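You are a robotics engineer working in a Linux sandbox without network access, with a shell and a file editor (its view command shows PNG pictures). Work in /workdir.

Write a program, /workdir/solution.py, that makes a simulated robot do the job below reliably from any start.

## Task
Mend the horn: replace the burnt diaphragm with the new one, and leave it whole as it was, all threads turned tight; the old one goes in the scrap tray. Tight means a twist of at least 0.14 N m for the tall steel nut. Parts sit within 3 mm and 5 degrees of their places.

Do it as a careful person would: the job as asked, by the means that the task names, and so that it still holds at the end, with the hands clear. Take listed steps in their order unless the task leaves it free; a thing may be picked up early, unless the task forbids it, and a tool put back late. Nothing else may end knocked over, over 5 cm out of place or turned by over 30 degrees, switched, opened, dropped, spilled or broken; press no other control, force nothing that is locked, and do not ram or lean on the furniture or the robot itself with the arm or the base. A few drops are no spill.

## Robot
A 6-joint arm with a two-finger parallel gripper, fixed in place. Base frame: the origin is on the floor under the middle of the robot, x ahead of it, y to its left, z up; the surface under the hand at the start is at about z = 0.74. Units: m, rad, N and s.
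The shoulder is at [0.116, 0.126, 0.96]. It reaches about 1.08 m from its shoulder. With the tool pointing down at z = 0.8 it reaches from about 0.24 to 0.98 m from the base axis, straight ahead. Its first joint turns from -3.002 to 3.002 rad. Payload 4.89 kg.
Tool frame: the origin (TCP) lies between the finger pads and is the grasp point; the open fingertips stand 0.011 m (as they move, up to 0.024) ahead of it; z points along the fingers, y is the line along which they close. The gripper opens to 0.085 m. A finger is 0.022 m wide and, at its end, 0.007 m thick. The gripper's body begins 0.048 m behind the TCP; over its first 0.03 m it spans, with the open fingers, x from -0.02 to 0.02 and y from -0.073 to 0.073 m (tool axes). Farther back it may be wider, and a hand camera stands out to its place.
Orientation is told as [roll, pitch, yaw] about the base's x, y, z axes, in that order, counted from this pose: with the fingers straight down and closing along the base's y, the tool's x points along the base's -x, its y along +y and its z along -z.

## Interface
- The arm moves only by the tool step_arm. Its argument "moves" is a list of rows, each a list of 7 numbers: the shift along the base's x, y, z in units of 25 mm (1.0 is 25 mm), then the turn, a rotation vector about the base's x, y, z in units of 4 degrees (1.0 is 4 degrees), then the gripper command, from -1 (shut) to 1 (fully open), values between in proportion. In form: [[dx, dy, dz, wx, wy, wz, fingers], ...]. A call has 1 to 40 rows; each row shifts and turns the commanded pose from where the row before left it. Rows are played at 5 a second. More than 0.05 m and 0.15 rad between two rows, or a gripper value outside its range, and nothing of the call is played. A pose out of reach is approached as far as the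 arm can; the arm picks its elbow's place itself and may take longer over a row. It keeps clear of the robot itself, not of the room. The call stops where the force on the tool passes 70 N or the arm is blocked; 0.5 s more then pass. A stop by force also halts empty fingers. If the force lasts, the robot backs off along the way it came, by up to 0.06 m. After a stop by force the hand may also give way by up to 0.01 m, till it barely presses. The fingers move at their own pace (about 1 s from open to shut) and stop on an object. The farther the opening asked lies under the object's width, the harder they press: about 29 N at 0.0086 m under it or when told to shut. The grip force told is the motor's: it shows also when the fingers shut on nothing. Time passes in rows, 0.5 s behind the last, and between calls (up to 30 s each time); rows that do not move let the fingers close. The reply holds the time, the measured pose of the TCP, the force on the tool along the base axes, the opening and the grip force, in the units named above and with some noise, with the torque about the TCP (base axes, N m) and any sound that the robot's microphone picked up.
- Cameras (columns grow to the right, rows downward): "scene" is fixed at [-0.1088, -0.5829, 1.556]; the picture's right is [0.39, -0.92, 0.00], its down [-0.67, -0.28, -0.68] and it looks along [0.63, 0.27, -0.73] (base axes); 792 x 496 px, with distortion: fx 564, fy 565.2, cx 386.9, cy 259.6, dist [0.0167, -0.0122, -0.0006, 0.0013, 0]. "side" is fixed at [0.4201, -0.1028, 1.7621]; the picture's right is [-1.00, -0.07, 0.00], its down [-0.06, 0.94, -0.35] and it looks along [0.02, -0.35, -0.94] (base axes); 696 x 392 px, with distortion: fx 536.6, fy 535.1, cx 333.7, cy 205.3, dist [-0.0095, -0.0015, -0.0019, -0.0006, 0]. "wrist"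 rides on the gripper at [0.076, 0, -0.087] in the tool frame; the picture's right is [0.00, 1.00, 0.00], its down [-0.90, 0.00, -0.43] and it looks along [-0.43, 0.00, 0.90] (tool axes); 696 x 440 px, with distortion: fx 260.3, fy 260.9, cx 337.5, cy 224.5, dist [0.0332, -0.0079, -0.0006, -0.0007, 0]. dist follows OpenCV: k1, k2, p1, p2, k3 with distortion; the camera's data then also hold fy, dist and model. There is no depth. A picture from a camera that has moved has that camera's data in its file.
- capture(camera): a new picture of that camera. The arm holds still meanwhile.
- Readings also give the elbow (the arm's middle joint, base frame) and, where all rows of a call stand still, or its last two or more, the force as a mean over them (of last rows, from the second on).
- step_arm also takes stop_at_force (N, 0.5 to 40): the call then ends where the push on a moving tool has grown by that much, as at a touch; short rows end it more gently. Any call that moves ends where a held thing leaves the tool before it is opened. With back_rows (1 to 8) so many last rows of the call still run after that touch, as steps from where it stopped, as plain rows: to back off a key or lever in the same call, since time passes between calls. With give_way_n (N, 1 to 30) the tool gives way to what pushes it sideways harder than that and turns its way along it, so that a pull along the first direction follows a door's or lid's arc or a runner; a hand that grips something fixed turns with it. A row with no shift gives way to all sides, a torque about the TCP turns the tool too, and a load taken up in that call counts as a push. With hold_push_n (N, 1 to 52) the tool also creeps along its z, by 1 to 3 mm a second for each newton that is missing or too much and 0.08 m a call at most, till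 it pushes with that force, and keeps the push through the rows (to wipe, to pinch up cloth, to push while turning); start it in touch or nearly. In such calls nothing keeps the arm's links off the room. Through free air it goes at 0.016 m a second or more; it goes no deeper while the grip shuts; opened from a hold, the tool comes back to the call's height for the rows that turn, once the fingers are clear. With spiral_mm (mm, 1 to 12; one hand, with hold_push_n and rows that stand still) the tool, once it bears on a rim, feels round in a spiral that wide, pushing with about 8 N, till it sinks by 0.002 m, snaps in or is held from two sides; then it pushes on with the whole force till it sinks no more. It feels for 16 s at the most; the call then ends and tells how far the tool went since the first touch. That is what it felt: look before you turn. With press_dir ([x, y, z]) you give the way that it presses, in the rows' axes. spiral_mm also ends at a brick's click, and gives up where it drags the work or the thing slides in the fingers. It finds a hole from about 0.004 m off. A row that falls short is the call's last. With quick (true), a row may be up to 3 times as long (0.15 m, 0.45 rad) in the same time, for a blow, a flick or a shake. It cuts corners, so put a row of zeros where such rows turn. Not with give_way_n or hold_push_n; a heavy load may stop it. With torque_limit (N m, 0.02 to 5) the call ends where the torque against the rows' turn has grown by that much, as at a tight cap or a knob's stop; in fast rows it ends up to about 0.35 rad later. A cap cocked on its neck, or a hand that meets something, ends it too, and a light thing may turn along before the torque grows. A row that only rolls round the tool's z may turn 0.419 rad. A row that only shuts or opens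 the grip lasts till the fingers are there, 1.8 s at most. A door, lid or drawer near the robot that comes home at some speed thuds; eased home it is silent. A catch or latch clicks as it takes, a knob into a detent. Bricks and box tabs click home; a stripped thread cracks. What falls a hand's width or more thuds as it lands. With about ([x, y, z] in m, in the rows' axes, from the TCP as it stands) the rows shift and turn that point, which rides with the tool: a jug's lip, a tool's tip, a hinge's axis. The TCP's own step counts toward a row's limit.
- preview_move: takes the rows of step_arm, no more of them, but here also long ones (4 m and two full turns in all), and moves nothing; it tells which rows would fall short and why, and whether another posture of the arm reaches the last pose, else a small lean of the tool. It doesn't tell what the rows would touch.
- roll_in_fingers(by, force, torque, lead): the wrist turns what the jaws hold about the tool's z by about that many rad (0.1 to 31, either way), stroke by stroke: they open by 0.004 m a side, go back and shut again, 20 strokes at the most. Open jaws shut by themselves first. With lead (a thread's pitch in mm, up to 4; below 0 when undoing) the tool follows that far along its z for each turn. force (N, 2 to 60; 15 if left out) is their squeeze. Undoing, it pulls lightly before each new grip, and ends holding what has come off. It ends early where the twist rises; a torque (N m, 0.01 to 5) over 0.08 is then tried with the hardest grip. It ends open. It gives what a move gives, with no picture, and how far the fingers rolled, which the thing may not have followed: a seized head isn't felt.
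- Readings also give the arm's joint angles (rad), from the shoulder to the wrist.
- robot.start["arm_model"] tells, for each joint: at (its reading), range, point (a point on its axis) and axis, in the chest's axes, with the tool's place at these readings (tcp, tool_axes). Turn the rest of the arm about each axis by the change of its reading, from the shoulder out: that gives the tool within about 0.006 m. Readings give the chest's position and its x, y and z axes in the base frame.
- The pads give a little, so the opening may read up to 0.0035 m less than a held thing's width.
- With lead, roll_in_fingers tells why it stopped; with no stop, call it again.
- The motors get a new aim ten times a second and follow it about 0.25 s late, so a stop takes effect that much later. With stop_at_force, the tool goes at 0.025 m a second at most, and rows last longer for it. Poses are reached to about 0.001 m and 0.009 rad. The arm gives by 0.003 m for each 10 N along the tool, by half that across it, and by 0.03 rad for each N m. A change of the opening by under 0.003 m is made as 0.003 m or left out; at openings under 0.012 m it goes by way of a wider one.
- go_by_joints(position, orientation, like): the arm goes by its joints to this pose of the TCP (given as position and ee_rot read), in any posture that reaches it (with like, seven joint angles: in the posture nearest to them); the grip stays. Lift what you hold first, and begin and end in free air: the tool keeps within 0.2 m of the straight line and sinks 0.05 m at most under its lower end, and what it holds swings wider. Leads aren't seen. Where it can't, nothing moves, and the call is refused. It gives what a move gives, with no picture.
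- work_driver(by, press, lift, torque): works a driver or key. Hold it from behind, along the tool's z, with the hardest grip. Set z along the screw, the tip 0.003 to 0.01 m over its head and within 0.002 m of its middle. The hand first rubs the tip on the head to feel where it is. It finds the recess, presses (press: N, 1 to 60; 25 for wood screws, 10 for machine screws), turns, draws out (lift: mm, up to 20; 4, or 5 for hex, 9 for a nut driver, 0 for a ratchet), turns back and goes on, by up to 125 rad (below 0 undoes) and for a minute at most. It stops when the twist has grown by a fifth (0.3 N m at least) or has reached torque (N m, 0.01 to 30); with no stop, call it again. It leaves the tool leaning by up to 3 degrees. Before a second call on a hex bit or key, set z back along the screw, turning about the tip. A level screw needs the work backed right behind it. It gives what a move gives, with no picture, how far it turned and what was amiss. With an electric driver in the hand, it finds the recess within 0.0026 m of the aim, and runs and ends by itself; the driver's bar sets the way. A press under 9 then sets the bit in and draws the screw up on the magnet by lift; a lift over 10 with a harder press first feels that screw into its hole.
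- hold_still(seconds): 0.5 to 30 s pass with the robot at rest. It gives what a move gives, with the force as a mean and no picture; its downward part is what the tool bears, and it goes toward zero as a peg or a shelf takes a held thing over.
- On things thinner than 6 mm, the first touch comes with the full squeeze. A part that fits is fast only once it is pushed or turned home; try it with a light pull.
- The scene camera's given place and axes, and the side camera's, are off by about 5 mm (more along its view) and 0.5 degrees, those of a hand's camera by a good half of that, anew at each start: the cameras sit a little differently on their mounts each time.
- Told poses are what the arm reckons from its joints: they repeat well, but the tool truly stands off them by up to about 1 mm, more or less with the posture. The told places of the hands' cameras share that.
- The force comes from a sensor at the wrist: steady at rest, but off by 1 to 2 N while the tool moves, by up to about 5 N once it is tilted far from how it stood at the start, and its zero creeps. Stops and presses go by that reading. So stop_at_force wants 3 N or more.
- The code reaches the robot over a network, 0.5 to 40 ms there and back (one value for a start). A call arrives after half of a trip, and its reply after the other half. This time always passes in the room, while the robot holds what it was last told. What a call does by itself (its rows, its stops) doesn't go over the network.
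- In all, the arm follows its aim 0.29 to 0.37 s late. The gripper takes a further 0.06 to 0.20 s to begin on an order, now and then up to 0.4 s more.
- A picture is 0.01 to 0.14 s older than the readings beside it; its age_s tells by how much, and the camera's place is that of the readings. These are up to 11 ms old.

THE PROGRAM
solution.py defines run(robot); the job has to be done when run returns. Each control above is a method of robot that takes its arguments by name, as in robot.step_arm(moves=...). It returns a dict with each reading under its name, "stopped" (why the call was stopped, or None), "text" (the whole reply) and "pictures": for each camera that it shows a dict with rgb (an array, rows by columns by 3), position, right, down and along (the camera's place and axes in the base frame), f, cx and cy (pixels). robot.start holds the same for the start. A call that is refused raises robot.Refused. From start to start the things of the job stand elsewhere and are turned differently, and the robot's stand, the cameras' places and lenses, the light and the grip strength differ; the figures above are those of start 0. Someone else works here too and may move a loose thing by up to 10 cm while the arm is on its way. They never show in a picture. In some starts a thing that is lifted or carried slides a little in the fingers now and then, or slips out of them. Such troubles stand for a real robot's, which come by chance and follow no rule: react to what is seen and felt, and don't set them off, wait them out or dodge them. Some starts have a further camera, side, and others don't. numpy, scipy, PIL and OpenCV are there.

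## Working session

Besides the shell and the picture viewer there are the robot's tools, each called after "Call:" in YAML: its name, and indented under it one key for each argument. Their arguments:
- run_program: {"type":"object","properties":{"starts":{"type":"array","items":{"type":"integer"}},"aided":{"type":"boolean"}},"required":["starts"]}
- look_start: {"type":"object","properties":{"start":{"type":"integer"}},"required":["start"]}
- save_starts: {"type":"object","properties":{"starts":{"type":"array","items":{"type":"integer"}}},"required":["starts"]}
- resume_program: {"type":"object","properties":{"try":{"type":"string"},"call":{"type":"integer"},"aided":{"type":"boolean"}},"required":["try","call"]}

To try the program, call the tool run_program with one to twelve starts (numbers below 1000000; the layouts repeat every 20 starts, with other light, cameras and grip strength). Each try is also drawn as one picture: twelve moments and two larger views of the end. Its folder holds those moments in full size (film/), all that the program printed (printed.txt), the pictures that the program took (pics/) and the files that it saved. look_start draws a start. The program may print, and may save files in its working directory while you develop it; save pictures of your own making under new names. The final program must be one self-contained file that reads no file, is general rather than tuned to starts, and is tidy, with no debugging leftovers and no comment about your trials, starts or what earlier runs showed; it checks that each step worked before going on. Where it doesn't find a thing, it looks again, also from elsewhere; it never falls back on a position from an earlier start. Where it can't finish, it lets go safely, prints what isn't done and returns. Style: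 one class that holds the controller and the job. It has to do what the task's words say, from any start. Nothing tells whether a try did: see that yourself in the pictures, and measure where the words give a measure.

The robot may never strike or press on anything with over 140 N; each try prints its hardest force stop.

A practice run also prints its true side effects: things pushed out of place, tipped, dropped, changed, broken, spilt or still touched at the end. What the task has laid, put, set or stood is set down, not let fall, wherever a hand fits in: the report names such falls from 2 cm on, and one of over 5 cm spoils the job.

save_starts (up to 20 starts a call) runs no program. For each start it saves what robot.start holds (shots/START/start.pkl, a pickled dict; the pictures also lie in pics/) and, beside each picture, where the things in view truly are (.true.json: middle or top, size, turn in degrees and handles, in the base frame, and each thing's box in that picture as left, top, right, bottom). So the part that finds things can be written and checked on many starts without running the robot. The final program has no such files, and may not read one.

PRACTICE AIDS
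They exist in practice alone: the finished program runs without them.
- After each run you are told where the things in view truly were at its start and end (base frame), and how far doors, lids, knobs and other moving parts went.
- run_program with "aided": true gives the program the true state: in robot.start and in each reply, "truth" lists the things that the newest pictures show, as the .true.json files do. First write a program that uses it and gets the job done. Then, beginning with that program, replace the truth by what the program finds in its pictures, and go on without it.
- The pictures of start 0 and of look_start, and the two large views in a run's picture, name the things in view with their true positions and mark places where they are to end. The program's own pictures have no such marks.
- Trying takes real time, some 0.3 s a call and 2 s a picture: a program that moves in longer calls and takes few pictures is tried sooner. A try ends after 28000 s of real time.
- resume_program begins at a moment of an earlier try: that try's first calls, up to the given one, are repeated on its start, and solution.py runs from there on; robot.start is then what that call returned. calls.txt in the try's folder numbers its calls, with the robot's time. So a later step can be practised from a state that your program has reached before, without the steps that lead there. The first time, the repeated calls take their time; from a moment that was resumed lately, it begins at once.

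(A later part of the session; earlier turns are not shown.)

```bash
cd /workdir; mkdir -p dev; cat > dev/list.py <<'E'
import json,pickle,glob,numpy as np
for s in range(20):
    st=pickle.load(open(f'shots/{s}/start.pkl','rb'))
    print('==',s,list(st['pictures']),np.round(st['position'],3),st['ee_rot'], st.get('joint angles', st.get('joint_angles')))
    seen={}
    for f in glob.glob(f'shots/{s}/pics/*.true.json'):
        for t in json.load(open(f))['things']:
            k=(t['name'],tuple(t.get('centre',t.get('top'))))
            seen.setdefault(k,[t,[]])[1].append(f.split('_')[-1].split('.')[0])
    for k,(t,c) in sorted(seen.items()):
        print('  ',k,t['size'],t['yaw'],t.get('foot_top_z'),c)
st=pickle.load(open('shots/0/start.pkl','rb'))
for k,v in st.items():
    if k!='pictures': print(k,repr(v))
print({k:v for k,v in st['pictures']['wrist'].items() if k!='rgb'})
E
python3 dev/list.py
python3 -c "
import cv2,numpy as np
ims=[cv2.resize(cv2.imread(f'shots/{s}/pics/000_scene.png'),(640,400)) for s in range(20)]
for k in range(0,20,9):
    x=ims[k:k+9]; x+= [np.zeros_like(ims[0])]*(9-len(x))
    cv2.imwrite(f'dev/m{k}.png',np.vstack([np.hstack(x[i:i+3]) for i in (0,3,6)]))
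"
```

```text
== 0 ['scene', 'wrist', 'side'] [ 0.542 -0.07   1.103] [0.0, 0.0, -0.001] [-0.421, -0.051, 0.0, 1.723, 1.672, 1.571, -0.421]
   ('blue rear cover', (0.597, -0.3, 0.864)) [0.102, 0.102, 0.038] -135.0 [0.845, 0.883] ['wrist', 'side', 'scene']
   ('horn body', (0.597, -0.3, 0.799)) [0.17, 0.17, 0.118] -135.0 [0.74, 0.858] ['wrist', 'side', 'scene']
   ('new diaphragm', (0.412, -0.386, 0.773)) [0.056, 0.06, 0.018] -135.0 [0.764, 0.782] ['wrist', 'side', 'scene']
   ('scrap tray', (0.273, -0.462, 0.744)) [0.124, 0.099] -116.0 None ['wrist', 'side', 'scene']
   ('tall steel nut', (0.556, -0.311, 0.866)) [0.02, 0.02, 0.033] -135.0 [0.85, 0.883] ['wrist', 'side', 'scene']
   ('tall steel nut', (0.608, -0.259, 0.866)) [0.02, 0.02, 0.033] -135.0 [0.85, 0.883] ['wrist', 'side', 'scene']
   ('tall steel nut', (0.626, -0.33, 0.866)) [0.02, 0.02, 0.033] -135.0 [0.85, 0.883] ['wrist', 'side', 'scene']
== 1 ['scene', 'wrist', 'side'] [ 0.51  -0.194  1.081] [0.0, 0.001, -0.002] [-0.684, -0.038, 0.0, 1.765, 1.726, 1.573, -0.682]
   ('black thumb nut', (0.519, -0.158, 0.75)) [0.016, 0.016, 0.02] -90.0 [0.74, 0.76] ['wrist', 'side', 'scene']
   ('black thumb nut', (0.566, -0.158, 0.75)) [0.016, 0.016, 0.02] -90.0 [0.74, 0.76] ['wrist', 'side', 'scene']
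   ('blue rear cover', (0.584, 0.31, 0.864)) [0.102, 0.102, 0.038] -90.0 [0.845, 0.883] ['wrist', 'side', 'scene']
   ('blue relay', (0.616, -0.152, 0.753)) [0.029, 0.013, 0.027] -98.0 [0.74, 0.767] ['wrist', 'side', 'scene']
   ('clamp disc', (0.622, -0.23, 0.762)) [0.048, 0.048, 0.004] -90.0 [0.76, 0.764] ['wrist', 'side', 'scene']
   ('disc rest', (0.579, -0.23, 0.75)) [0.06, 0.14, 0.02] -90.0 [0.74, 0.76] ['wrist', 'side', 'scene']
   ('new diaphragm', (0.499, 0.159, 0.773)) [0.056, 0.06, 0.018] -89.0 [0.764, 0.782] ['wrist', 'side', 'scene']
   ('ring transformer', (0.539, -0.325, 0.755)) [0.058, 0.058, 0.03] -90.0 [0.74, 0.77] ['wrist', 'side', 'scene']
   ('rubber pad', (0.536, -0.23, 0.762)) [0.056, 0.056, 0.004] -90.0 [0.76, 0.764] ['wrist', 'side', 'scene']
   ('scrap tray', (0.562, -0.011, 0.744)) [0.124, 0.099] -81.0 None ['wrist', 'side', 'scene']
   ('scrap tray', (0.562, -0.011, 0.751)) [0.13, 0.105, 0.022] -81.0 [0.74, 0.762] ['wrist', 'side', 'scene']
   ('tall steel nut', (0.563, 0.274, 0.866)) [0.02, 0.02, 0.033] -90.0 [0.85, 0.883] ['wrist', 'side', 'scene']
   ('tall steel nut', (0.563, 0.347, 0.866)) [0.02, 0.02, 0.033] -90.0 [0.85, 0.883] ['wrist', 'side', 'scene']
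   ('tall steel nut', (0.626, 0.31, 0.866)) [0.02, 0.02, 0.033] -90.0 [0.85, 0.883] ['wrist', 'side', 'scene']
   ('wing nut', (0.619, -0.325, 0.748)) [0.032, 0.012, 0.016] -60.0 [0.74, 0.756] ['wrist', 'side', 'scene']
== 2 ['scene', 'wrist', 'side'] [ 0.236 -0.441  1.044] [0.002, -0.004, 0.0] [-1.478, -0.056, 0.0, 1.88, 1.822, 1.567, -1.478]
   ('black thumb nut', (0.361, -0.514, 0.75)) [0.016, 0.016, 0.02] -135.0 [0.74, 0.76] ['wrist', 'side', 'scene']
   ('black thumb nut', (0.395, -0.547, 0.75)) [0.016, 0.016, 0.02] -135.0 [0.74, 0.76] ['wrist', 'side', 'scene']
   ('blue rear cover', (0.738, -0.229, 0.864)) [0.102, 0.102, 0.038] -135.0 [0.845, 0.883] ['wrist', 'side', 'scene']
   ('blue relay', (0.434, -0.578, 0.753)) [0.029, 0.013, 0.027] -143.0 [0.74, 0.767] ['wrist', 'side', 'scene']
   ('clamp disc', (0.383, -0.638, 0.762)) [0.048, 0.048, 0.004] -135.0 [0.76, 0.764] ['wrist', 'side', 'scene']
   ('disc rest', (0.353, -0.607, 0.75)) [0.06, 0.14, 0.02] -135.0 [0.74, 0.76] ['wrist', 'side', 'scene']
   ('new diaphragm', (0.604, -0.392, 0.773)) [0.056, 0.06, 0.018] -86.0 [0.764, 0.782] ['wrist', 'side', 'scene']
   ('ring transformer', (0.257, -0.646, 0.755)) [0.058, 0.058, 0.03] -135.0 [0.74, 0.77] ['wrist', 'side', 'scene']
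   ('rubber pad', (0.322, -0.577, 0.762)) [0.056, 0.056, 0.004] -135.0 [0.76, 0.764] ['wrist', 'side', 'scene']
   ('scrap tray', (0.411, -0.389, 0.744)) [0.124, 0.099] -141.0 None ['wrist', 'side', 'scene']
   ('scrap tray', (0.411, -0.389, 0.751)) [0.13, 0.105, 0.022] -141.0 [0.74, 0.762] ['wrist', 'side', 'scene']
   ('tall steel nut', (0.698, -0.24, 0.866)) [0.02, 0.02, 0.033] -135.0 [0.85, 0.883] ['wrist', 'side', 'scene']
   ('tall steel nut', (0.749, -0.189, 0.866)) [0.02, 0.02, 0.033] -135.0 [0.85, 0.883] ['wrist', 'side', 'scene']
   ('tall steel nut', (0.768, -0.259, 0.866)) [0.02, 0.02, 0.033] -135.0 [0.85, 0.883] ['wrist', 'side', 'scene']
   ('wing nut', (0.314, -0.703, 0.748)) [0.032, 0.012, 0.016] -105.0 [0.74, 0.756] ['wrist', 'side', 'scene']
== 3 ['scene', 'wrist', 'side'] [0.473 0.417 1.049] [-0.001, 0.0, 0.0] [0.559, 0.209, 0.0, 1.576, 1.787, 1.571, 0.559]
   ('blue rear cover', (0.584, 0.26, 0.864)) [0.102, 0.102, 0.038] -90.0 [0.845, 0.883] ['wrist', 'side', 'scene']
   ('horn body', (0.584, 0.26, 0.799)) [0.17, 0.17, 0.118] -90.0 [0.74, 0.858] ['wrist', 'side', 'scene']
   ('new diaphragm', (0.516, 0.072, 0.773)) [0.056, 0.06, 0.018] -67.0 [0.764, 0.782] ['wrist', 'side', 'scene']
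   ('scrap tray', (0.53, -0.06, 0.744)) [0.124, 0.099] -70.0 None ['wrist', 'side', 'scene']
   ('tall steel nut', (0.563, 0.224, 0.866)) [0.02, 0.02, 0.033] -90.0 [0.85, 0.883] ['wrist', 'side', 'scene']
   ('tall steel nut', (0.563, 0.296, 0.866)) [0.02, 0.02, 0.033] -90.0 [0.85, 0.883] ['wrist', 'side', 'scene']
   ('tall steel nut', (0.626, 0.26, 0.866)) [0.02, 0.02, 0.033] -90.0 [0.85, 0.883] ['wrist', 'side', 'scene']
== 4 ['scene', 'wrist', 'side'] [0.364 0.446 1.08 ] [0.0, 0.0, 0.0] [0.721, 0.086, 0.0, 1.644, 1.728, 1.571, 0.721]
   ('blue rear cover', (0.584, 0.31, 0.864)) [0.102, 0.102, 0.038] -90.0 [0.845, 0.883] ['wrist', 'side', 'scene']
   ('horn body', (0.584, 0.31, 0.799)) [0.17, 0.17, 0.118] -90.0 [0.74, 0.858] ['wrist', 'side', 'scene']
   ('new diaphragm', (0.599, 0.154, 0.773)) [0.056, 0.06, 0.018] -44.0 [0.764, 0.782] ['wrist', 'side', 'scene']
   ('scrap tray', (0.533, -0.005, 0.744)) [0.124, 0.099] -79.0 None ['wrist', 'side', 'scene']
   ('tall steel nut', (0.563, 0.274, 0.866)) [0.02, 0.02, 0.033] -90.0 [0.85, 0.883] ['wrist', 'side', 'scene']
   ('tall steel nut', (0.563, 0.346, 0.866)) [0.02, 0.02, 0.033] -90.0 [0.85, 0.883] ['wrist', 'side', 'scene']
   ('tall steel nut', (0.626, 0.31, 0.866)) [0.02, 0.02, 0.033] -90.0 [0.85, 0.883] ['wrist', 'side', 'scene']
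== 5 ['scene', 'wrist', 'side'] [ 0.264 -0.511  1.117] [0.0, 0.0, 0.0] [-1.436, 0.099, 0.0, 1.532, 1.634, 1.571, -1.436]
   ('black thumb nut', (0.326, -0.479, 0.75)) [0.016, 0.016, 0.02] -135.0 [0.74, 0.76] ['wrist', 'side', 'scene']
   ('black thumb nut', (0.359, -0.512, 0.75)) [0.016, 0.016, 0.02] -135.0 [0.74, 0.76] ['wrist', 'side', 'scene']
   ('blue rear cover', (0.703, -0.194, 0.864)) [0.102, 0.102, 0.038] -135.0 [0.845, 0.883] ['wrist', 'side', 'scene']
   ('blue relay', (0.399, -0.543, 0.753)) [0.029, 0.013, 0.027] -143.0 [0.74, 0.767] ['wrist', 'side', 'scene']
   ('clamp disc', (0.348, -0.602, 0.762)) [0.048, 0.048, 0.004] -135.0 [0.76, 0.764] ['wrist', 'side', 'scene']
   ('disc rest', (0.317, -0.572, 0.75)) [0.06, 0.14, 0.02] -135.0 [0.74, 0.76] ['wrist', 'side', 'scene']
   ('new diaphragm', (0.571, -0.327, 0.773)) [0.056, 0.06, 0.018] -88.0 [0.764, 0.782] ['wrist', 'side', 'scene']
   ('ring transformer', (0.222, -0.611, 0.755)) [0.058, 0.058, 0.03] -135.0 [0.74, 0.77] ['wrist', 'side', 'scene']
   ('rubber pad', (0.287, -0.542, 0.762)) [0.056, 0.056, 0.004] -135.0 [0.76, 0.764] ['wrist', 'side', 'scene']
   ('scrap tray', (0.424, -0.364, 0.744)) [0.124, 0.099] -135.0 None ['wrist', 'side', 'scene']
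   ('scrap tray', (0.424, -0.364, 0.751)) [0.13, 0.105, 0.022] -135.0 [0.74, 0.762] ['wrist', 'side', 'scene']
   ('tall steel nut', (0.662, -0.205, 0.866)) [0.02, 0.02, 0.033] -135.0 [0.85, 0.883] ['wrist', 'side', 'scene']
   ('tall steel nut', (0.714, -0.153, 0.866)) [0.02, 0.02, 0.033] -135.0 [0.85, 0.883] ['wrist', 'side', 'scene']
   ('tall steel nut', (0.733, -0.223, 0.866)) [0.02, 0.02, 0.033] -135.0 [0.85, 0.883] ['wrist', 'side', 'scene']
   ('wing nut', (0.279, -0.668, 0.748)) [0.032, 0.012, 0.016] -105.0 [0.74, 0.756] ['wrist', 'side', 'scene']
== 6 ['scene', 'wrist', 'side'] [ 0.4   -0.199  1.057] [-0.002, 0.002, 0.0] [-0.874, -0.274, 0.0, 2.023, 1.751, 1.574, -0.874]
   ('black thumb nut', (0.519, -0.258, 0.75)) [0.016, 0.016, 0.02] -90.0 [0.74, 0.76] ['wrist', 'side', 'scene']
   ('black thumb nut', (0.566, -0.258, 0.75)) [0.016, 0.016, 0.02] -90.0 [0.74, 0.76] ['wrist', 'side', 'scene']
   ('blue rear cover', (0.584, 0.21, 0.864)) [0.102, 0.102, 0.038] -90.0 [0.845, 0.883] ['wrist', 'side', 'scene']
   ('blue relay', (0.616, -0.252, 0.753)) [0.029, 0.013, 0.027] -98.0 [0.74, 0.767] ['wrist', 'side', 'scene']
   ('clamp disc', (0.622, -0.33, 0.762)) [0.048, 0.048, 0.004] -90.0 [0.76, 0.764] ['wrist', 'side', 'scene']
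   ('disc rest', (0.579, -0.33, 0.75)) [0.06, 0.14, 0.02] -90.0 [0.74, 0.76] ['wrist', 'side', 'scene']
   ('green spares carton', (0.552, 0.053, 0.752)) [0.07, 0.07, 0.024] -66.0 [0.74, 0.764] ['wrist', 'side', 'scene']
   ('new diaphragm', (0.552, 0.054, 0.773)) [0.056, 0.06, 0.018] -41.0 [0.764, 0.782] ['wrist', 'side', 'scene']
   ('ring transformer', (0.539, -0.425, 0.755)) [0.058, 0.058, 0.03] -90.0 [0.74, 0.77] ['wrist', 'side', 'scene']
   ('rubber pad', (0.536, -0.33, 0.762)) [0.056, 0.056, 0.004] -90.0 [0.76, 0.764] ['wrist', 'side', 'scene']
   ('scrap tray', (0.529, -0.112, 0.744)) [0.124, 0.099] -74.0 None ['wrist', 'side', 'scene']
   ('scrap tray', (0.529, -0.112, 0.751)) [0.13, 0.105, 0.022] -74.0 [0.74, 0.762] ['wrist', 'side', 'scene']
   ('tall steel nut', (0.563, 0.174, 0.866)) [0.02, 0.02, 0.033] -90.0 [0.85, 0.883] ['wrist', 'side', 'scene']
   ('tall steel nut', (0.563, 0.247, 0.866)) [0.02, 0.02, 0.033] -90.0 [0.85, 0.883] ['wrist', 'side', 'scene']
   ('tall steel nut', (0.626, 0.21, 0.866)) [0.02, 0.02, 0.033] -90.0 [0.85, 0.883] ['wrist', 'side', 'scene']
   ('wing nut', (0.619, -0.425, 0.748)) [0.032, 0.012, 0.016] -60.0 [0.74, 0.756] ['wrist', 'side', 'scene']
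== 7 ['scene', 'wrist', 'side'] [0.493 0.269 1.113] [0.004, -0.005, 0.005] [0.29, -0.002, 0.0, 1.651, 1.656, 1.569, 0.284]
   ('blue rear cover', (0.584, 0.21, 0.864)) [0.102, 0.102, 0.038] -90.0 [0.845, 0.883] ['wrist', 'side', 'scene']
   ('horn body', (0.584, 0.21, 0.799)) [0.17, 0.17, 0.118] -90.0 [0.74, 0.858] ['wrist', 'side', 'scene']
   ('new diaphragm', (0.58, -0.002, 0.773)) [0.056, 0.06, 0.018] -64.0 [0.764, 0.782] ['wrist', 'side', 'scene']
   ('scrap tray', (0.444, -0.126, 0.744)) [0.124, 0.099] -78.0 None ['wrist', 'side', 'scene']
   ('tall steel nut', (0.563, 0.174, 0.866)) [0.02, 0.02, 0.033] -90.0 [0.85, 0.883] ['wrist', 'side', 'scene']
   ('tall steel nut', (0.563, 0.246, 0.866)) [0.02, 0.02, 0.033] -90.0 [0.85, 0.883] ['wrist', 'side', 'scene']
   ('tall steel nut', (0.626, 0.21, 0.866)) [0.02, 0.02, 0.033] -90.0 [0.85, 0.883] ['wrist', 'side', 'scene']
== 8 ['scene', 'wrist', 'side'] [0.557 0.184 1.101] [0.0, 0.0, 0.002] [0.099, 0.054, 0.0, 1.621, 1.677, 1.571, 0.098]
   ('blue rear cover', (0.584, 0.21, 0.864)) [0.102, 0.102, 0.038] -90.0 [0.845, 0.883] ['wrist', 'side', 'scene']
   ('green spares carton', (0.561, 0.001, 0.752)) [0.07, 0.07, 0.024] -75.0 [0.74, 0.764] ['wrist', 'side', 'scene']
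   ('horn body', (0.584, 0.21, 0.799)) [0.17, 0.17, 0.118] -90.0 [0.74, 0.858] ['wrist', 'side', 'scene']
   ('new diaphragm', (0.561, 0.001, 0.773)) [0.056, 0.06, 0.018] -50.0 [0.764, 0.782] ['wrist', 'side', 'scene']
   ('scrap tray', (0.68, -0.074, 0.744)) [0.124, 0.099] -91.0 None ['wrist', 'side', 'scene']
   ('tall steel nut', (0.563, 0.174, 0.866)) [0.02, 0.02, 0.033] -90.0 [0.85, 0.883] ['wrist', 'side', 'scene']
   ('tall steel nut', (0.563, 0.246, 0.866)) [0.02, 0.02, 0.033] -90.0 [0.85, 0.883] ['wrist', 'side', 'scene']
   ('tall steel nut', (0.626, 0.21, 0.866)) [0.02, 0.02, 0.033] -90.0 [0.85, 0.883] ['wrist', 'side', 'scene']
== 9 ['scene', 'wrist', 'side'] [0.532 0.177 1.06 ] [0.0, 0.0, 0.0] [0.089, 0.007, 0.0, 1.777, 1.784, 1.571, 0.089]
   ('blue rear cover', (0.584, 0.26, 0.864)) [0.102, 0.102, 0.038] -90.0 [0.845, 0.883] ['wrist', 'side', 'scene']
   ('green spares carton', (0.589, 0.083, 0.752)) [0.07, 0.07, 0.024] -74.0 [0.74, 0.764] ['wrist', 'side', 'scene']
   ('horn body', (0.584, 0.26, 0.799)) [0.17, 0.17, 0.118] -90.0 [0.74, 0.858] ['wrist', 'side', 'scene']
   ('horn tweeter leaflet', (0.879, 0.176, 0.873)) [0.42, 0.193, 0.265] -76.0 [0.74, 1.005] ['wrist', 'side', 'scene']
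   ('new diaphragm', (0.589, 0.083, 0.773)) [0.056, 0.06, 0.018] -49.0 [0.764, 0.782] ['wrist', 'side', 'scene']
   ('scrap tray', (0.469, -0.066, 0.744)) [0.124, 0.099] -107.0 None ['wrist', 'side', 'scene']
   ('scrap tray', (0.469, -0.066, 0.751)) [0.13, 0.105, 0.022] -107.0 [0.74, 0.762] ['wrist', 'side', 'scene']
   ('tall steel nut', (0.563, 0.224, 0.866)) [0.02, 0.02, 0.033] -90.0 [0.85, 0.883] ['wrist', 'side', 'scene']
   ('tall steel nut', (0.563, 0.296, 0.866)) [0.02, 0.02, 0.033] -90.0 [0.85, 0.883] ['wrist', 'side', 'scene']
   ('tall steel nut', (0.626, 0.26, 0.866)) [0.02, 0.02, 0.033] -90.0 [0.85, 0.883] ['wrist', 'side', 'scene']
== 10 ['scene', 'wrist', 'side'] [ 0.317 -0.415  1.056] [-0.002, 0.0, 0.0] [-1.295, -0.031, 0.0, 1.826, 1.796, 1.573, -1.295]
   ('black thumb nut', (0.291, -0.585, 0.75)) [0.016, 0.016, 0.02] -135.0 [0.74, 0.76] ['wrist', 'side', 'scene']
   ('black thumb nut', (0.324, -0.618, 0.75)) [0.016, 0.016, 0.02] -135.0 [0.74, 0.76] ['wrist', 'side', 'scene']
   ('blue rear cover', (0.667, -0.3, 0.864)) [0.102, 0.102, 0.038] -135.0 [0.845, 0.883] ['wrist', 'side', 'scene']
   ('blue relay', (0.363, -0.649, 0.753)) [0.029, 0.013, 0.027] -143.0 [0.74, 0.767] ['wrist', 'side', 'scene']
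   ('clamp disc', (0.313, -0.709, 0.762)) [0.048, 0.048, 0.004] -135.0 [0.76, 0.764] ['wrist', 'side', 'scene']
   ('disc rest', (0.282, -0.678, 0.75)) [0.06, 0.14, 0.02] -135.0 [0.74, 0.76] ['wrist', 'side', 'scene']
   ('green spares carton', (0.526, -0.443, 0.752)) [0.07, 0.07, 0.024] -124.0 [0.74, 0.764] ['wrist', 'side', 'scene']
   ('new diaphragm', (0.526, -0.443, 0.773)) [0.056, 0.06, 0.018] -99.0 [0.764, 0.782] ['wrist', 'side', 'scene']
   ('ring transformer', (0.187, -0.717, 0.755)) [0.058, 0.058, 0.03] -135.0 [0.74, 0.77] ['wrist', 'side', 'scene']
   ('rubber pad', (0.252, -0.648, 0.762)) [0.056, 0.056, 0.004] -135.0 [0.76, 0.764] ['wrist', 'side', 'scene']
   ('scrap tray', (0.402, -0.513, 0.744)) [0.124, 0.099] -135.0 None ['wrist', 'side', 'scene']
   ('scrap tray', (0.402, -0.513, 0.751)) [0.13, 0.105, 0.022] -135.0 [0.74, 0.762] ['wrist', 'side', 'scene']
   ('tall steel nut', (0.627, -0.311, 0.866)) [0.02, 0.02, 0.033] -135.0 [0.85, 0.883] ['wrist', 'side', 'scene']
   ('tall steel nut', (0.678, -0.259, 0.866)) [0.02, 0.02, 0.033] -135.0 [0.85, 0.883] ['wrist', 'side', 'scene']
   ('tall steel nut', (0.697, -0.33, 0.866)) [0.02, 0.02, 0.033] -135.0 [0.85, 0.883] ['wrist', 'side', 'scene']
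== 11 ['scene', 'wrist', 'side'] [0.479 0.212 1.086] [0.0, -0.002, 0.0] [0.18, -0.089, 0.0, 1.801, 1.712, 1.571, 0.18]
   ('black thumb nut', (0.469, -0.058, 0.75)) [0.016, 0.016, 0.02] -90.0 [0.74, 0.76] ['wrist', 'side', 'scene']
   ('black thumb nut', (0.516, -0.058, 0.75)) [0.016, 0.016, 0.02] -90.0 [0.74, 0.76] ['wrist', 'side', 'scene']
   ('blue rear cover', (0.534, 0.41, 0.864)) [0.102, 0.102, 0.038] -90.0 [0.845, 0.883] ['wrist', 'side', 'scene']
   ('blue relay', (0.566, -0.052, 0.753)) [0.029, 0.013, 0.027] -98.0 [0.74, 0.767] ['wrist', 'side', 'scene']
   ('green spares carton', (0.5, 0.247, 0.752)) [0.07, 0.07, 0.024] -89.0 [0.74, 0.764] ['wrist', 'side', 'scene']
   ('horn body', (0.534, 0.41, 0.799)) [0.17, 0.17, 0.118] -90.0 [0.74, 0.858] ['wrist', 'side', 'scene']
   ('new diaphragm', (0.5, 0.247, 0.773)) [0.056, 0.06, 0.018] -64.0 [0.764, 0.782] ['wrist', 'side', 'scene']
   ('scrap tray', (0.616, 0.114, 0.744)) [0.124, 0.099] -90.0 None ['wrist', 'side', 'scene']
   ('scrap tray', (0.616, 0.114, 0.751)) [0.13, 0.105, 0.022] -90.0 [0.74, 0.762] ['wrist', 'side', 'scene']
   ('tall steel nut', (0.513, 0.374, 0.866)) [0.02, 0.02, 0.033] -90.0 [0.85, 0.883] ['wrist', 'side', 'scene']
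   ('tall steel nut', (0.513, 0.446, 0.866)) [0.02, 0.02, 0.033] -90.0 [0.85, 0.883] ['wrist', 'side', 'scene']
   ('tall steel nut', (0.576, 0.41, 0.866)) [0.02, 0.02, 0.033] -90.0 [0.85, 0.883] ['wrist', 'side', 'scene']
== 12 ['scene', 'wrist', 'side'] [0.599 0.029 1.142] [0.0, -0.001, 0.0] [-0.197, 0.072, 0.0, 1.501, 1.573, 1.571, -0.195]
   ('blue rear cover', (0.667, -0.3, 0.864)) [0.102, 0.102, 0.038] -135.0 [0.845, 0.883] ['wrist', 'side', 'scene']
   ('new diaphragm', (0.549, -0.384, 0.773)) [0.056, 0.06, 0.018] -108.0 [0.764, 0.782] ['wrist', 'side', 'scene']
   ('scrap tray', (0.508, -0.563, 0.744)) [0.124, 0.099] -134.0 None ['wrist', 'side', 'scene']
   ('tall steel nut', (0.627, -0.311, 0.866)) [0.02, 0.02, 0.033] -135.0 [0.85, 0.883] ['wrist', 'side', 'scene']
   ('tall steel nut', (0.678, -0.259, 0.866)) [0.02, 0.02, 0.033] -135.0 [0.85, 0.883] ['wrist', 'side', 'scene']
   ('tall steel nut', (0.697, -0.33, 0.866)) [0.02, 0.02, 0.033] -135.0 [0.85, 0.883] ['wrist', 'side', 'scene']
== 13 ['scene', 'wrist', 'side'] [0.505 0.2   1.114] [0.0, 0.0, 0.0] [0.143, -0.051, 0.0, 1.693, 1.644, 1.571, 0.143]
   ('blue rear cover', (0.584, 0.26, 0.864)) [0.102, 0.102, 0.038] -90.0 [0.845, 0.883] ['wrist', 'side', 'scene']
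   ('green spares carton', (0.582, 0.112, 0.752)) [0.07, 0.07, 0.024] -96.0 [0.74, 0.764] ['wrist', 'side', 'scene']
   ('horn body', (0.584, 0.26, 0.799)) [0.17, 0.17, 0.118] -90.0 [0.74, 0.858] ['wrist', 'side', 'scene']
   ('new diaphragm', (0.582, 0.112, 0.773)) [0.056, 0.06, 0.018] -71.0 [0.764, 0.782] ['wrist', 'side', 'scene']
   ('scrap tray', (0.554, -0.061, 0.744)) [0.124, 0.099] -103.0 None ['wrist', 'side', 'scene']
   ('tall steel nut', (0.563, 0.224, 0.866)) [0.02, 0.02, 0.033] -90.0 [0.85, 0.883] ['wrist', 'side', 'scene']
   ('tall steel nut', (0.563, 0.296, 0.866)) [0.02, 0.02, 0.033] -90.0 [0.85, 0.883] ['wrist', 'side', 'scene']
   ('tall steel nut', (0.626, 0.26, 0.866)) [0.02, 0.02, 0.033] -90.0 [0.85, 0.883] ['wrist', 'side', 'scene']
== 14 ['scene', 'wrist', 'side'] [0.55  0.074 1.09 ] [0.0, 0.0, 0.0] [-0.124, -0.026, 0.0, 1.733, 1.707, 1.569, -0.122]
   ('blue rear cover', (0.667, -0.3, 0.864)) [0.102, 0.102, 0.038] -135.0 [0.845, 0.883] ['wrist', 'side', 'scene']
   ('new diaphragm', (0.529, -0.379, 0.773)) [0.056, 0.06, 0.018] -87.0 [0.764, 0.782] ['wrist', 'side', 'scene']
   ('scrap tray', (0.434, -0.522, 0.744)) [0.124, 0.099] -116.0 None ['wrist', 'side', 'scene']
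   ('tall steel nut', (0.627, -0.311, 0.866)) [0.02, 0.02, 0.033] -135.0 [0.85, 0.883] ['wrist', 'side', 'scene']
   ('tall steel nut', (0.678, -0.259, 0.866)) [0.02, 0.02, 0.033] -135.0 [0.85, 0.883] ['wrist', 'side', 'scene']
   ('tall steel nut', (0.697, -0.33, 0.866)) [0.02, 0.02, 0.033] -135.0 [0.85, 0.883] ['wrist', 'side', 'scene']
== 15 ['scene', 'wrist', 'side'] [0.612 0.011 1.047] [0.001, -0.002, 0.0] [-0.227, 0.127, 0.0, 1.681, 1.81, 1.569, -0.227]
   ('black thumb nut', (0.469, -0.208, 0.75)) [0.016, 0.016, 0.02] -90.0 [0.74, 0.76] ['wrist', 'side', 'scene']
   ('black thumb nut', (0.516, -0.208, 0.75)) [0.016, 0.016, 0.02] -90.0 [0.74, 0.76] ['wrist', 'side', 'scene']
   ('blue rear cover', (0.534, 0.26, 0.864)) [0.102, 0.102, 0.038] -90.0 [0.845, 0.883] ['wrist', 'side', 'scene']
   ('blue relay', (0.566, -0.202, 0.753)) [0.029, 0.013, 0.027] -98.0 [0.74, 0.767] ['wrist', 'side', 'scene']
   ('clamp disc', (0.572, -0.28, 0.762)) [0.048, 0.048, 0.004] -90.0 [0.76, 0.764] ['wrist', 'side', 'scene']
   ('disc rest', (0.529, -0.28, 0.75)) [0.06, 0.14, 0.02] -90.0 [0.74, 0.76] ['wrist', 'side', 'scene']
   ('green spares carton', (0.497, 0.1, 0.752)) [0.07, 0.07, 0.024] -93.0 [0.74, 0.764] ['wrist', 'side', 'scene']
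   ('horn body', (0.534, 0.26, 0.799)) [0.17, 0.17, 0.118] -90.0 [0.74, 0.858] ['wrist', 'side', 'scene']
   ('horn tweeter leaflet', (0.849, 0.131, 0.873)) [0.42, 0.193, 0.265] -93.0 [0.74, 1.005] ['wrist', 'side', 'scene']
   ('new diaphragm', (0.497, 0.1, 0.773)) [0.056, 0.06, 0.018] -68.0 [0.764, 0.782] ['wrist', 'side', 'scene']
   ('rubber pad', (0.486, -0.28, 0.762)) [0.056, 0.056, 0.004] -90.0 [0.76, 0.764] ['wrist', 'side', 'scene']
   ('scrap tray', (0.631, 0.039, 0.744)) [0.124, 0.099] -81.0 None ['wrist', 'side', 'scene']
   ('scrap tray', (0.631, 0.039, 0.751)) [0.13, 0.105, 0.022] -81.0 [0.74, 0.762] ['wrist', 'side', 'scene']
   ('tall steel nut', (0.513, 0.224, 0.866)) [0.02, 0.02, 0.033] -90.0 [0.85, 0.883] ['wrist', 'side', 'scene']
   ('tall steel nut', (0.513, 0.297, 0.866)) [0.02, 0.02, 0.033] -90.0 [0.85, 0.883] ['wrist', 'side', 'scene']
   ('tall steel nut', (0.576, 0.26, 0.866)) [0.02, 0.02, 0.033] -90.0 [0.85, 0.883] ['wrist', 'side', 'scene']
== 16 ['scene', 'wrist', 'side'] [ 0.12  -0.511  1.058] [0.0, 0.0, 0.0] [-1.719, 0.035, 0.0, 1.756, 1.789, 1.571, -1.719]
   ('black thumb nut', (0.22, -0.585, 0.75)) [0.016, 0.016, 0.02] -135.0 [0.74, 0.76] ['wrist', 'side', 'scene']
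   ('black thumb nut', (0.253, -0.618, 0.75)) [0.016, 0.016, 0.02] -135.0 [0.74, 0.76] ['wrist', 'side', 'scene']
   ('blue rear cover', (0.597, -0.3, 0.864)) [0.102, 0.102, 0.038] -135.0 [0.845, 0.883] ['wrist', 'side', 'scene']
   ('blue relay', (0.293, -0.649, 0.753)) [0.029, 0.013, 0.027] -143.0 [0.74, 0.767] ['wrist', 'side', 'scene']
   ('clamp disc', (0.242, -0.709, 0.762)) [0.048, 0.048, 0.004] -135.0 [0.76, 0.764] ['wrist', 'side', 'scene']
   ('disc rest', (0.211, -0.678, 0.75)) [0.06, 0.14, 0.02] -135.0 [0.74, 0.76] ['wrist', 'side', 'scene']
   ('new diaphragm', (0.45, -0.399, 0.773)) [0.056, 0.06, 0.018] -116.0 [0.764, 0.782] ['wrist', 'side', 'scene']
   ('ring transformer', (0.116, -0.717, 0.755)) [0.058, 0.058, 0.03] -135.0 [0.74, 0.77] ['wrist', 'side', 'scene']
   ('rubber pad', (0.181, -0.648, 0.762)) [0.056, 0.056, 0.004] -135.0 [0.76, 0.764] ['wrist', 'side', 'scene']
   ('scrap tray', (0.327, -0.465, 0.744)) [0.124, 0.099] -130.0 None ['wrist', 'side', 'scene']
   ('scrap tray', (0.327, -0.465, 0.751)) [0.13, 0.105, 0.022] -130.0 [0.74, 0.762] ['wrist', 'side', 'scene']
   ('tall steel nut', (0.556, -0.311, 0.866)) [0.02, 0.02, 0.033] -135.0 [0.85, 0.883] ['wrist', 'side', 'scene']
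   ('tall steel nut', (0.608, -0.259, 0.866)) [0.02, 0.02, 0.033] -135.0 [0.85, 0.883] ['wrist', 'side', 'scene']
   ('tall steel nut', (0.626, -0.33, 0.866)) [0.02, 0.02, 0.033] -135.0 [0.85, 0.883] ['wrist', 'side', 'scene']
   ('wing nut', (0.173, -0.774, 0.748)) [0.032, 0.012, 0.016] -105.0 [0.74, 0.756] ['wrist', 'side', 'scene']
== 17 ['scene', 'wrist', 'side'] [0.533 0.094 1.064] [0.002, -0.001, -0.004] [-0.087, -0.049, 0.0, 1.82, 1.772, 1.569, -0.084]
   ('blue rear cover', (0.534, 0.21, 0.864)) [0.102, 0.102, 0.038] -90.0 [0.845, 0.883] ['wrist', 'side', 'scene']
   ('green spares carton', (0.484, 0.055, 0.752)) [0.07, 0.07, 0.024] -60.0 [0.74, 0.764] ['wrist', 'side', 'scene']
   ('horn body', (0.534, 0.21, 0.799)) [0.17, 0.17, 0.118] -90.0 [0.74, 0.858] ['wrist', 'side', 'scene']
   ('horn tweeter leaflet', (0.799, 0.022, 0.873)) [0.42, 0.193, 0.265] -108.0 [0.74, 1.005] ['wrist', 'side', 'scene']
   ('new diaphragm', (0.484, 0.055, 0.773)) [0.056, 0.06, 0.018] -35.0 [0.764, 0.782] ['wrist', 'side', 'scene']
   ('scrap tray', (0.448, -0.109, 0.744)) [0.124, 0.099] -115.0 None ['wrist', 'side', 'scene']
   ('scrap tray', (0.448, -0.109, 0.751)) [0.13, 0.105, 0.022] -115.0 [0.74, 0.762] ['wrist', 'side', 'scene']
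   ('tall steel nut', (0.513, 0.174, 0.866)) [0.02, 0.02, 0.033] -90.0 [0.85, 0.883] ['wrist', 'side', 'scene']
   ('tall steel nut', (0.513, 0.247, 0.866)) [0.02, 0.02, 0.033] -90.0 [0.85, 0.883] ['wrist', 'side', 'scene']
   ('tall steel nut', (0.576, 0.21, 0.866)) [0.02, 0.02, 0.033] -90.0 [0.85, 0.883] ['wrist', 'side', 'scene']
== 18 ['scene', 'wrist', 'side'] [ 0.475 -0.292  1.051] [0.0, 0.0, 0.0] [-0.881, 0.019, 0.0, 1.789, 1.808, 1.571, -0.881]
   ('black thumb nut', (0.397, -0.479, 0.75)) [0.016, 0.016, 0.02] -135.0 [0.74, 0.76] ['wrist', 'side', 'scene']
   ('black thumb nut', (0.43, -0.512, 0.75)) [0.016, 0.016, 0.02] -135.0 [0.74, 0.76] ['wrist', 'side', 'scene']
   ('blue rear cover', (0.774, -0.194, 0.864)) [0.102, 0.102, 0.038] -135.0 [0.845, 0.883] ['wrist', 'side', 'scene']
   ('blue relay', (0.47, -0.543, 0.753)) [0.029, 0.013, 0.027] -143.0 [0.74, 0.767] ['wrist', 'side', 'scene']
   ('clamp disc', (0.419, -0.602, 0.762)) [0.048, 0.048, 0.004] -135.0 [0.76, 0.764] ['wrist', 'side', 'scene']
   ('disc rest', (0.388, -0.572, 0.75)) [0.06, 0.14, 0.02] -135.0 [0.74, 0.76] ['wrist', 'side', 'scene']
   ('green spares carton', (0.689, -0.347, 0.752)) [0.07, 0.07, 0.024] -171.0 [0.74, 0.764] ['wrist', 'side', 'scene']
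   ('horn body', (0.774, -0.194, 0.799)) [0.17, 0.17, 0.118] -135.0 [0.74, 0.858] ['wrist', 'side', 'scene']
   ('new diaphragm', (0.689, -0.347, 0.773)) [0.056, 0.06, 0.018] -146.0 [0.764, 0.782] ['wrist', 'side', 'scene']
   ('rubber pad', (0.358, -0.542, 0.762)) [0.056, 0.056, 0.004] -135.0 [0.76, 0.764] ['wrist', 'side', 'scene']
   ('scrap tray', (0.507, -0.365, 0.744)) [0.124, 0.099] -142.0 None ['wrist', 'side', 'scene']
   ('scrap tray', (0.507, -0.365, 0.751)) [0.13, 0.105, 0.022] -142.0 [0.74, 0.762] ['wrist', 'side', 'scene']
   ('tall steel nut', (0.733, -0.205, 0.866)) [0.02, 0.02, 0.033] -135.0 [0.85, 0.883] ['wrist', 'side', 'scene']
   ('tall steel nut', (0.784, -0.153, 0.866)) [0.02, 0.02, 0.033] -135.0 [0.85, 0.883] ['wrist', 'side', 'scene']
   ('tall steel nut', (0.803, -0.223, 0.866)) [0.02, 0.02, 0.033] -135.0 [0.85, 0.883] ['wrist', 'side', 'scene']
== 19 ['scene', 'wrist', 'side'] [ 0.22  -0.47   1.082] [0.0, 0.0, 0.0] [-1.515, -0.023, 0.0, 1.749, 1.726, 1.571, -1.515]
   ('black thumb nut', (0.432, -0.514, 0.75)) [0.016, 0.016, 0.02] -135.0 [0.74, 0.76] ['wrist', 'side', 'scene']
   ('black thumb nut', (0.465, -0.547, 0.75)) [0.016, 0.016, 0.02] -135.0 [0.74, 0.76] ['wrist', 'side', 'scene']
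   ('blue rear cover', (0.809, -0.229, 0.864)) [0.102, 0.102, 0.038] -135.0 [0.845, 0.883] ['wrist', 'side', 'scene']
   ('blue relay', (0.505, -0.578, 0.753)) [0.029, 0.013, 0.027] -143.0 [0.74, 0.767] ['wrist', 'side', 'scene']
   ('clamp disc', (0.454, -0.638, 0.762)) [0.048, 0.048, 0.004] -135.0 [0.76, 0.764] ['wrist', 'side', 'scene']
   ('disc rest', (0.424, -0.607, 0.75)) [0.06, 0.14, 0.02] -135.0 [0.74, 0.76] ['wrist', 'side', 'scene']
   ('new diaphragm', (0.655, -0.336, 0.773)) [0.056, 0.06, 0.018] -87.0 [0.764, 0.782] ['wrist', 'side', 'scene']
   ('ring transformer', (0.328, -0.646, 0.755)) [0.058, 0.058, 0.03] -135.0 [0.74, 0.77] ['wrist', 'side', 'scene']
   ('rubber pad', (0.393, -0.577, 0.762)) [0.056, 0.056, 0.004] -135.0 [0.76, 0.764] ['wrist', 'side', 'scene']
   ('scrap tray', (0.601, -0.537, 0.744)) [0.124, 0.099] -135.0 None ['wrist', 'side', 'scene']
   ('tall steel nut', (0.768, -0.24, 0.866)) [0.02, 0.02, 0.033] -135.0 [0.85, 0.883] ['wrist', 'side', 'scene']
   ('tall steel nut', (0.82, -0.189, 0.866)) [0.02, 0.02, 0.033] -135.0 [0.85, 0.883] ['wrist', 'side', 'scene']
   ('tall steel nut', (0.839, -0.259, 0.866)) [0.02, 0.02, 0.033] -135.0 [0.85, 0.883] ['wrist', 'side', 'scene']
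   ('wing nut', (0.385, -0.703, 0.748)) [0.032, 0.012, 0.016] -105.0 [0.74, 0.756] ['wrist', 'side', 'scene']
stopped None
text 'time_s: 0.0\nposition: [0.5425, -0.0699, 1.1029]\nee_rot: [0.0, 0.0, -0.001]\nforce: [0.0, 0.0, 0.0]\nwrist_torque: [0.0, -0.01, -0.01]\ngrip_width: 0.0851\ngrip_force: 0.1\njoint angles: [-0.421, -0.051, 0.0, 1.723, 1.672, 1.571, -0.421]\nelbow: [0.0431, 0.015, 1.3839]\nchest position: [-0.0, -0.0001, 0.96]\nchest axes: [[1.0, -0.0002, 0.0], [0.0002, 1.0, 0.0], [0.0, 0.0, 1.0]]'
time_s 0.0
position [0.5425, -0.0699, 1.1029]
ee_rot [0.0, 0.0, -0.001]
force [0.0, 0.0, 0.0]
wrist_torque [0.0, -0.01, -0.01]
grip_width 0.0851
grip_force 0.1
joint angles [-0.421, -0.051, 0.0, 1.723, 1.672, 1.571, -0.421]
elbow [0.0431, 0.015, 1.3839]
chest position [-0.0, -0.0001, 0.96]
chest axes [[1.0, -0.0002, 0.0], [0.0002, 1.0, 0.0], [0.0, 0.0, 1.0]]
arm_model {'at': [-0.4215, -0.05044, 0.0, 1.72281, 1.67272, 1.57115, -0.4201], 'range': [[-2.96706, 2.96706], [-1.65806, 1.95477], [0.0, 0.0], [0.03491, 2.86234], [-1.15192, 4.76475], [-2.96706, 2.96706], [-3.05433, 3.05433]], 'point': [[0.06, 0.0, 0.0], [0.1165, 0.1259, 0.0], [0.1165, 0.1259, 0.0], [0.0433, 0.0152, 0.4245], [0.3991, -0.1444, 0.3847], [0.4511, -0.0285, 0.3847], [0.5424, -0.0695, 0.2847]], 'axis': [[0.0, 0.0, 1.0], [0.4091, 0.9125, 0.0], [0.0, 0.0, 0.0], [0.4091, 0.9125, 0.0], [-0.4091, -0.9125, 0.0], [-0.9125, 0.4091, -0.0004], [0.0002, -0.0005, -1.0]], 'slides': [False, False, False, False, False, False, False], 'tcp': [0.5424, -0.0695, 0.1427], 'tool_axes': [[-1.0, 0.0014, -0.0002], [0.0014, 1.0, -0.0005], [0.0002, -0.0005, -1.0]]}
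{'position': array([ 0.4663, -0.0693,  1.1894]), 'right': array([ 1.2e-03,  1.0e+00, -8.0e-04]), 'down': array([ 9.018e-01, -7.000e-04,  4.321e-01]), 'along': array([ 0.4321, -0.0013, -0.9018]), 'f': 260.3, 'cx': 337.5, 'cy': 224.5, 'fy': 260.9, 'dist': array([ 0.0332, -0.0079, -0.0006, -0.0007,  0.    ]), 'model': 'radial', 'age_s': 0.046}
```

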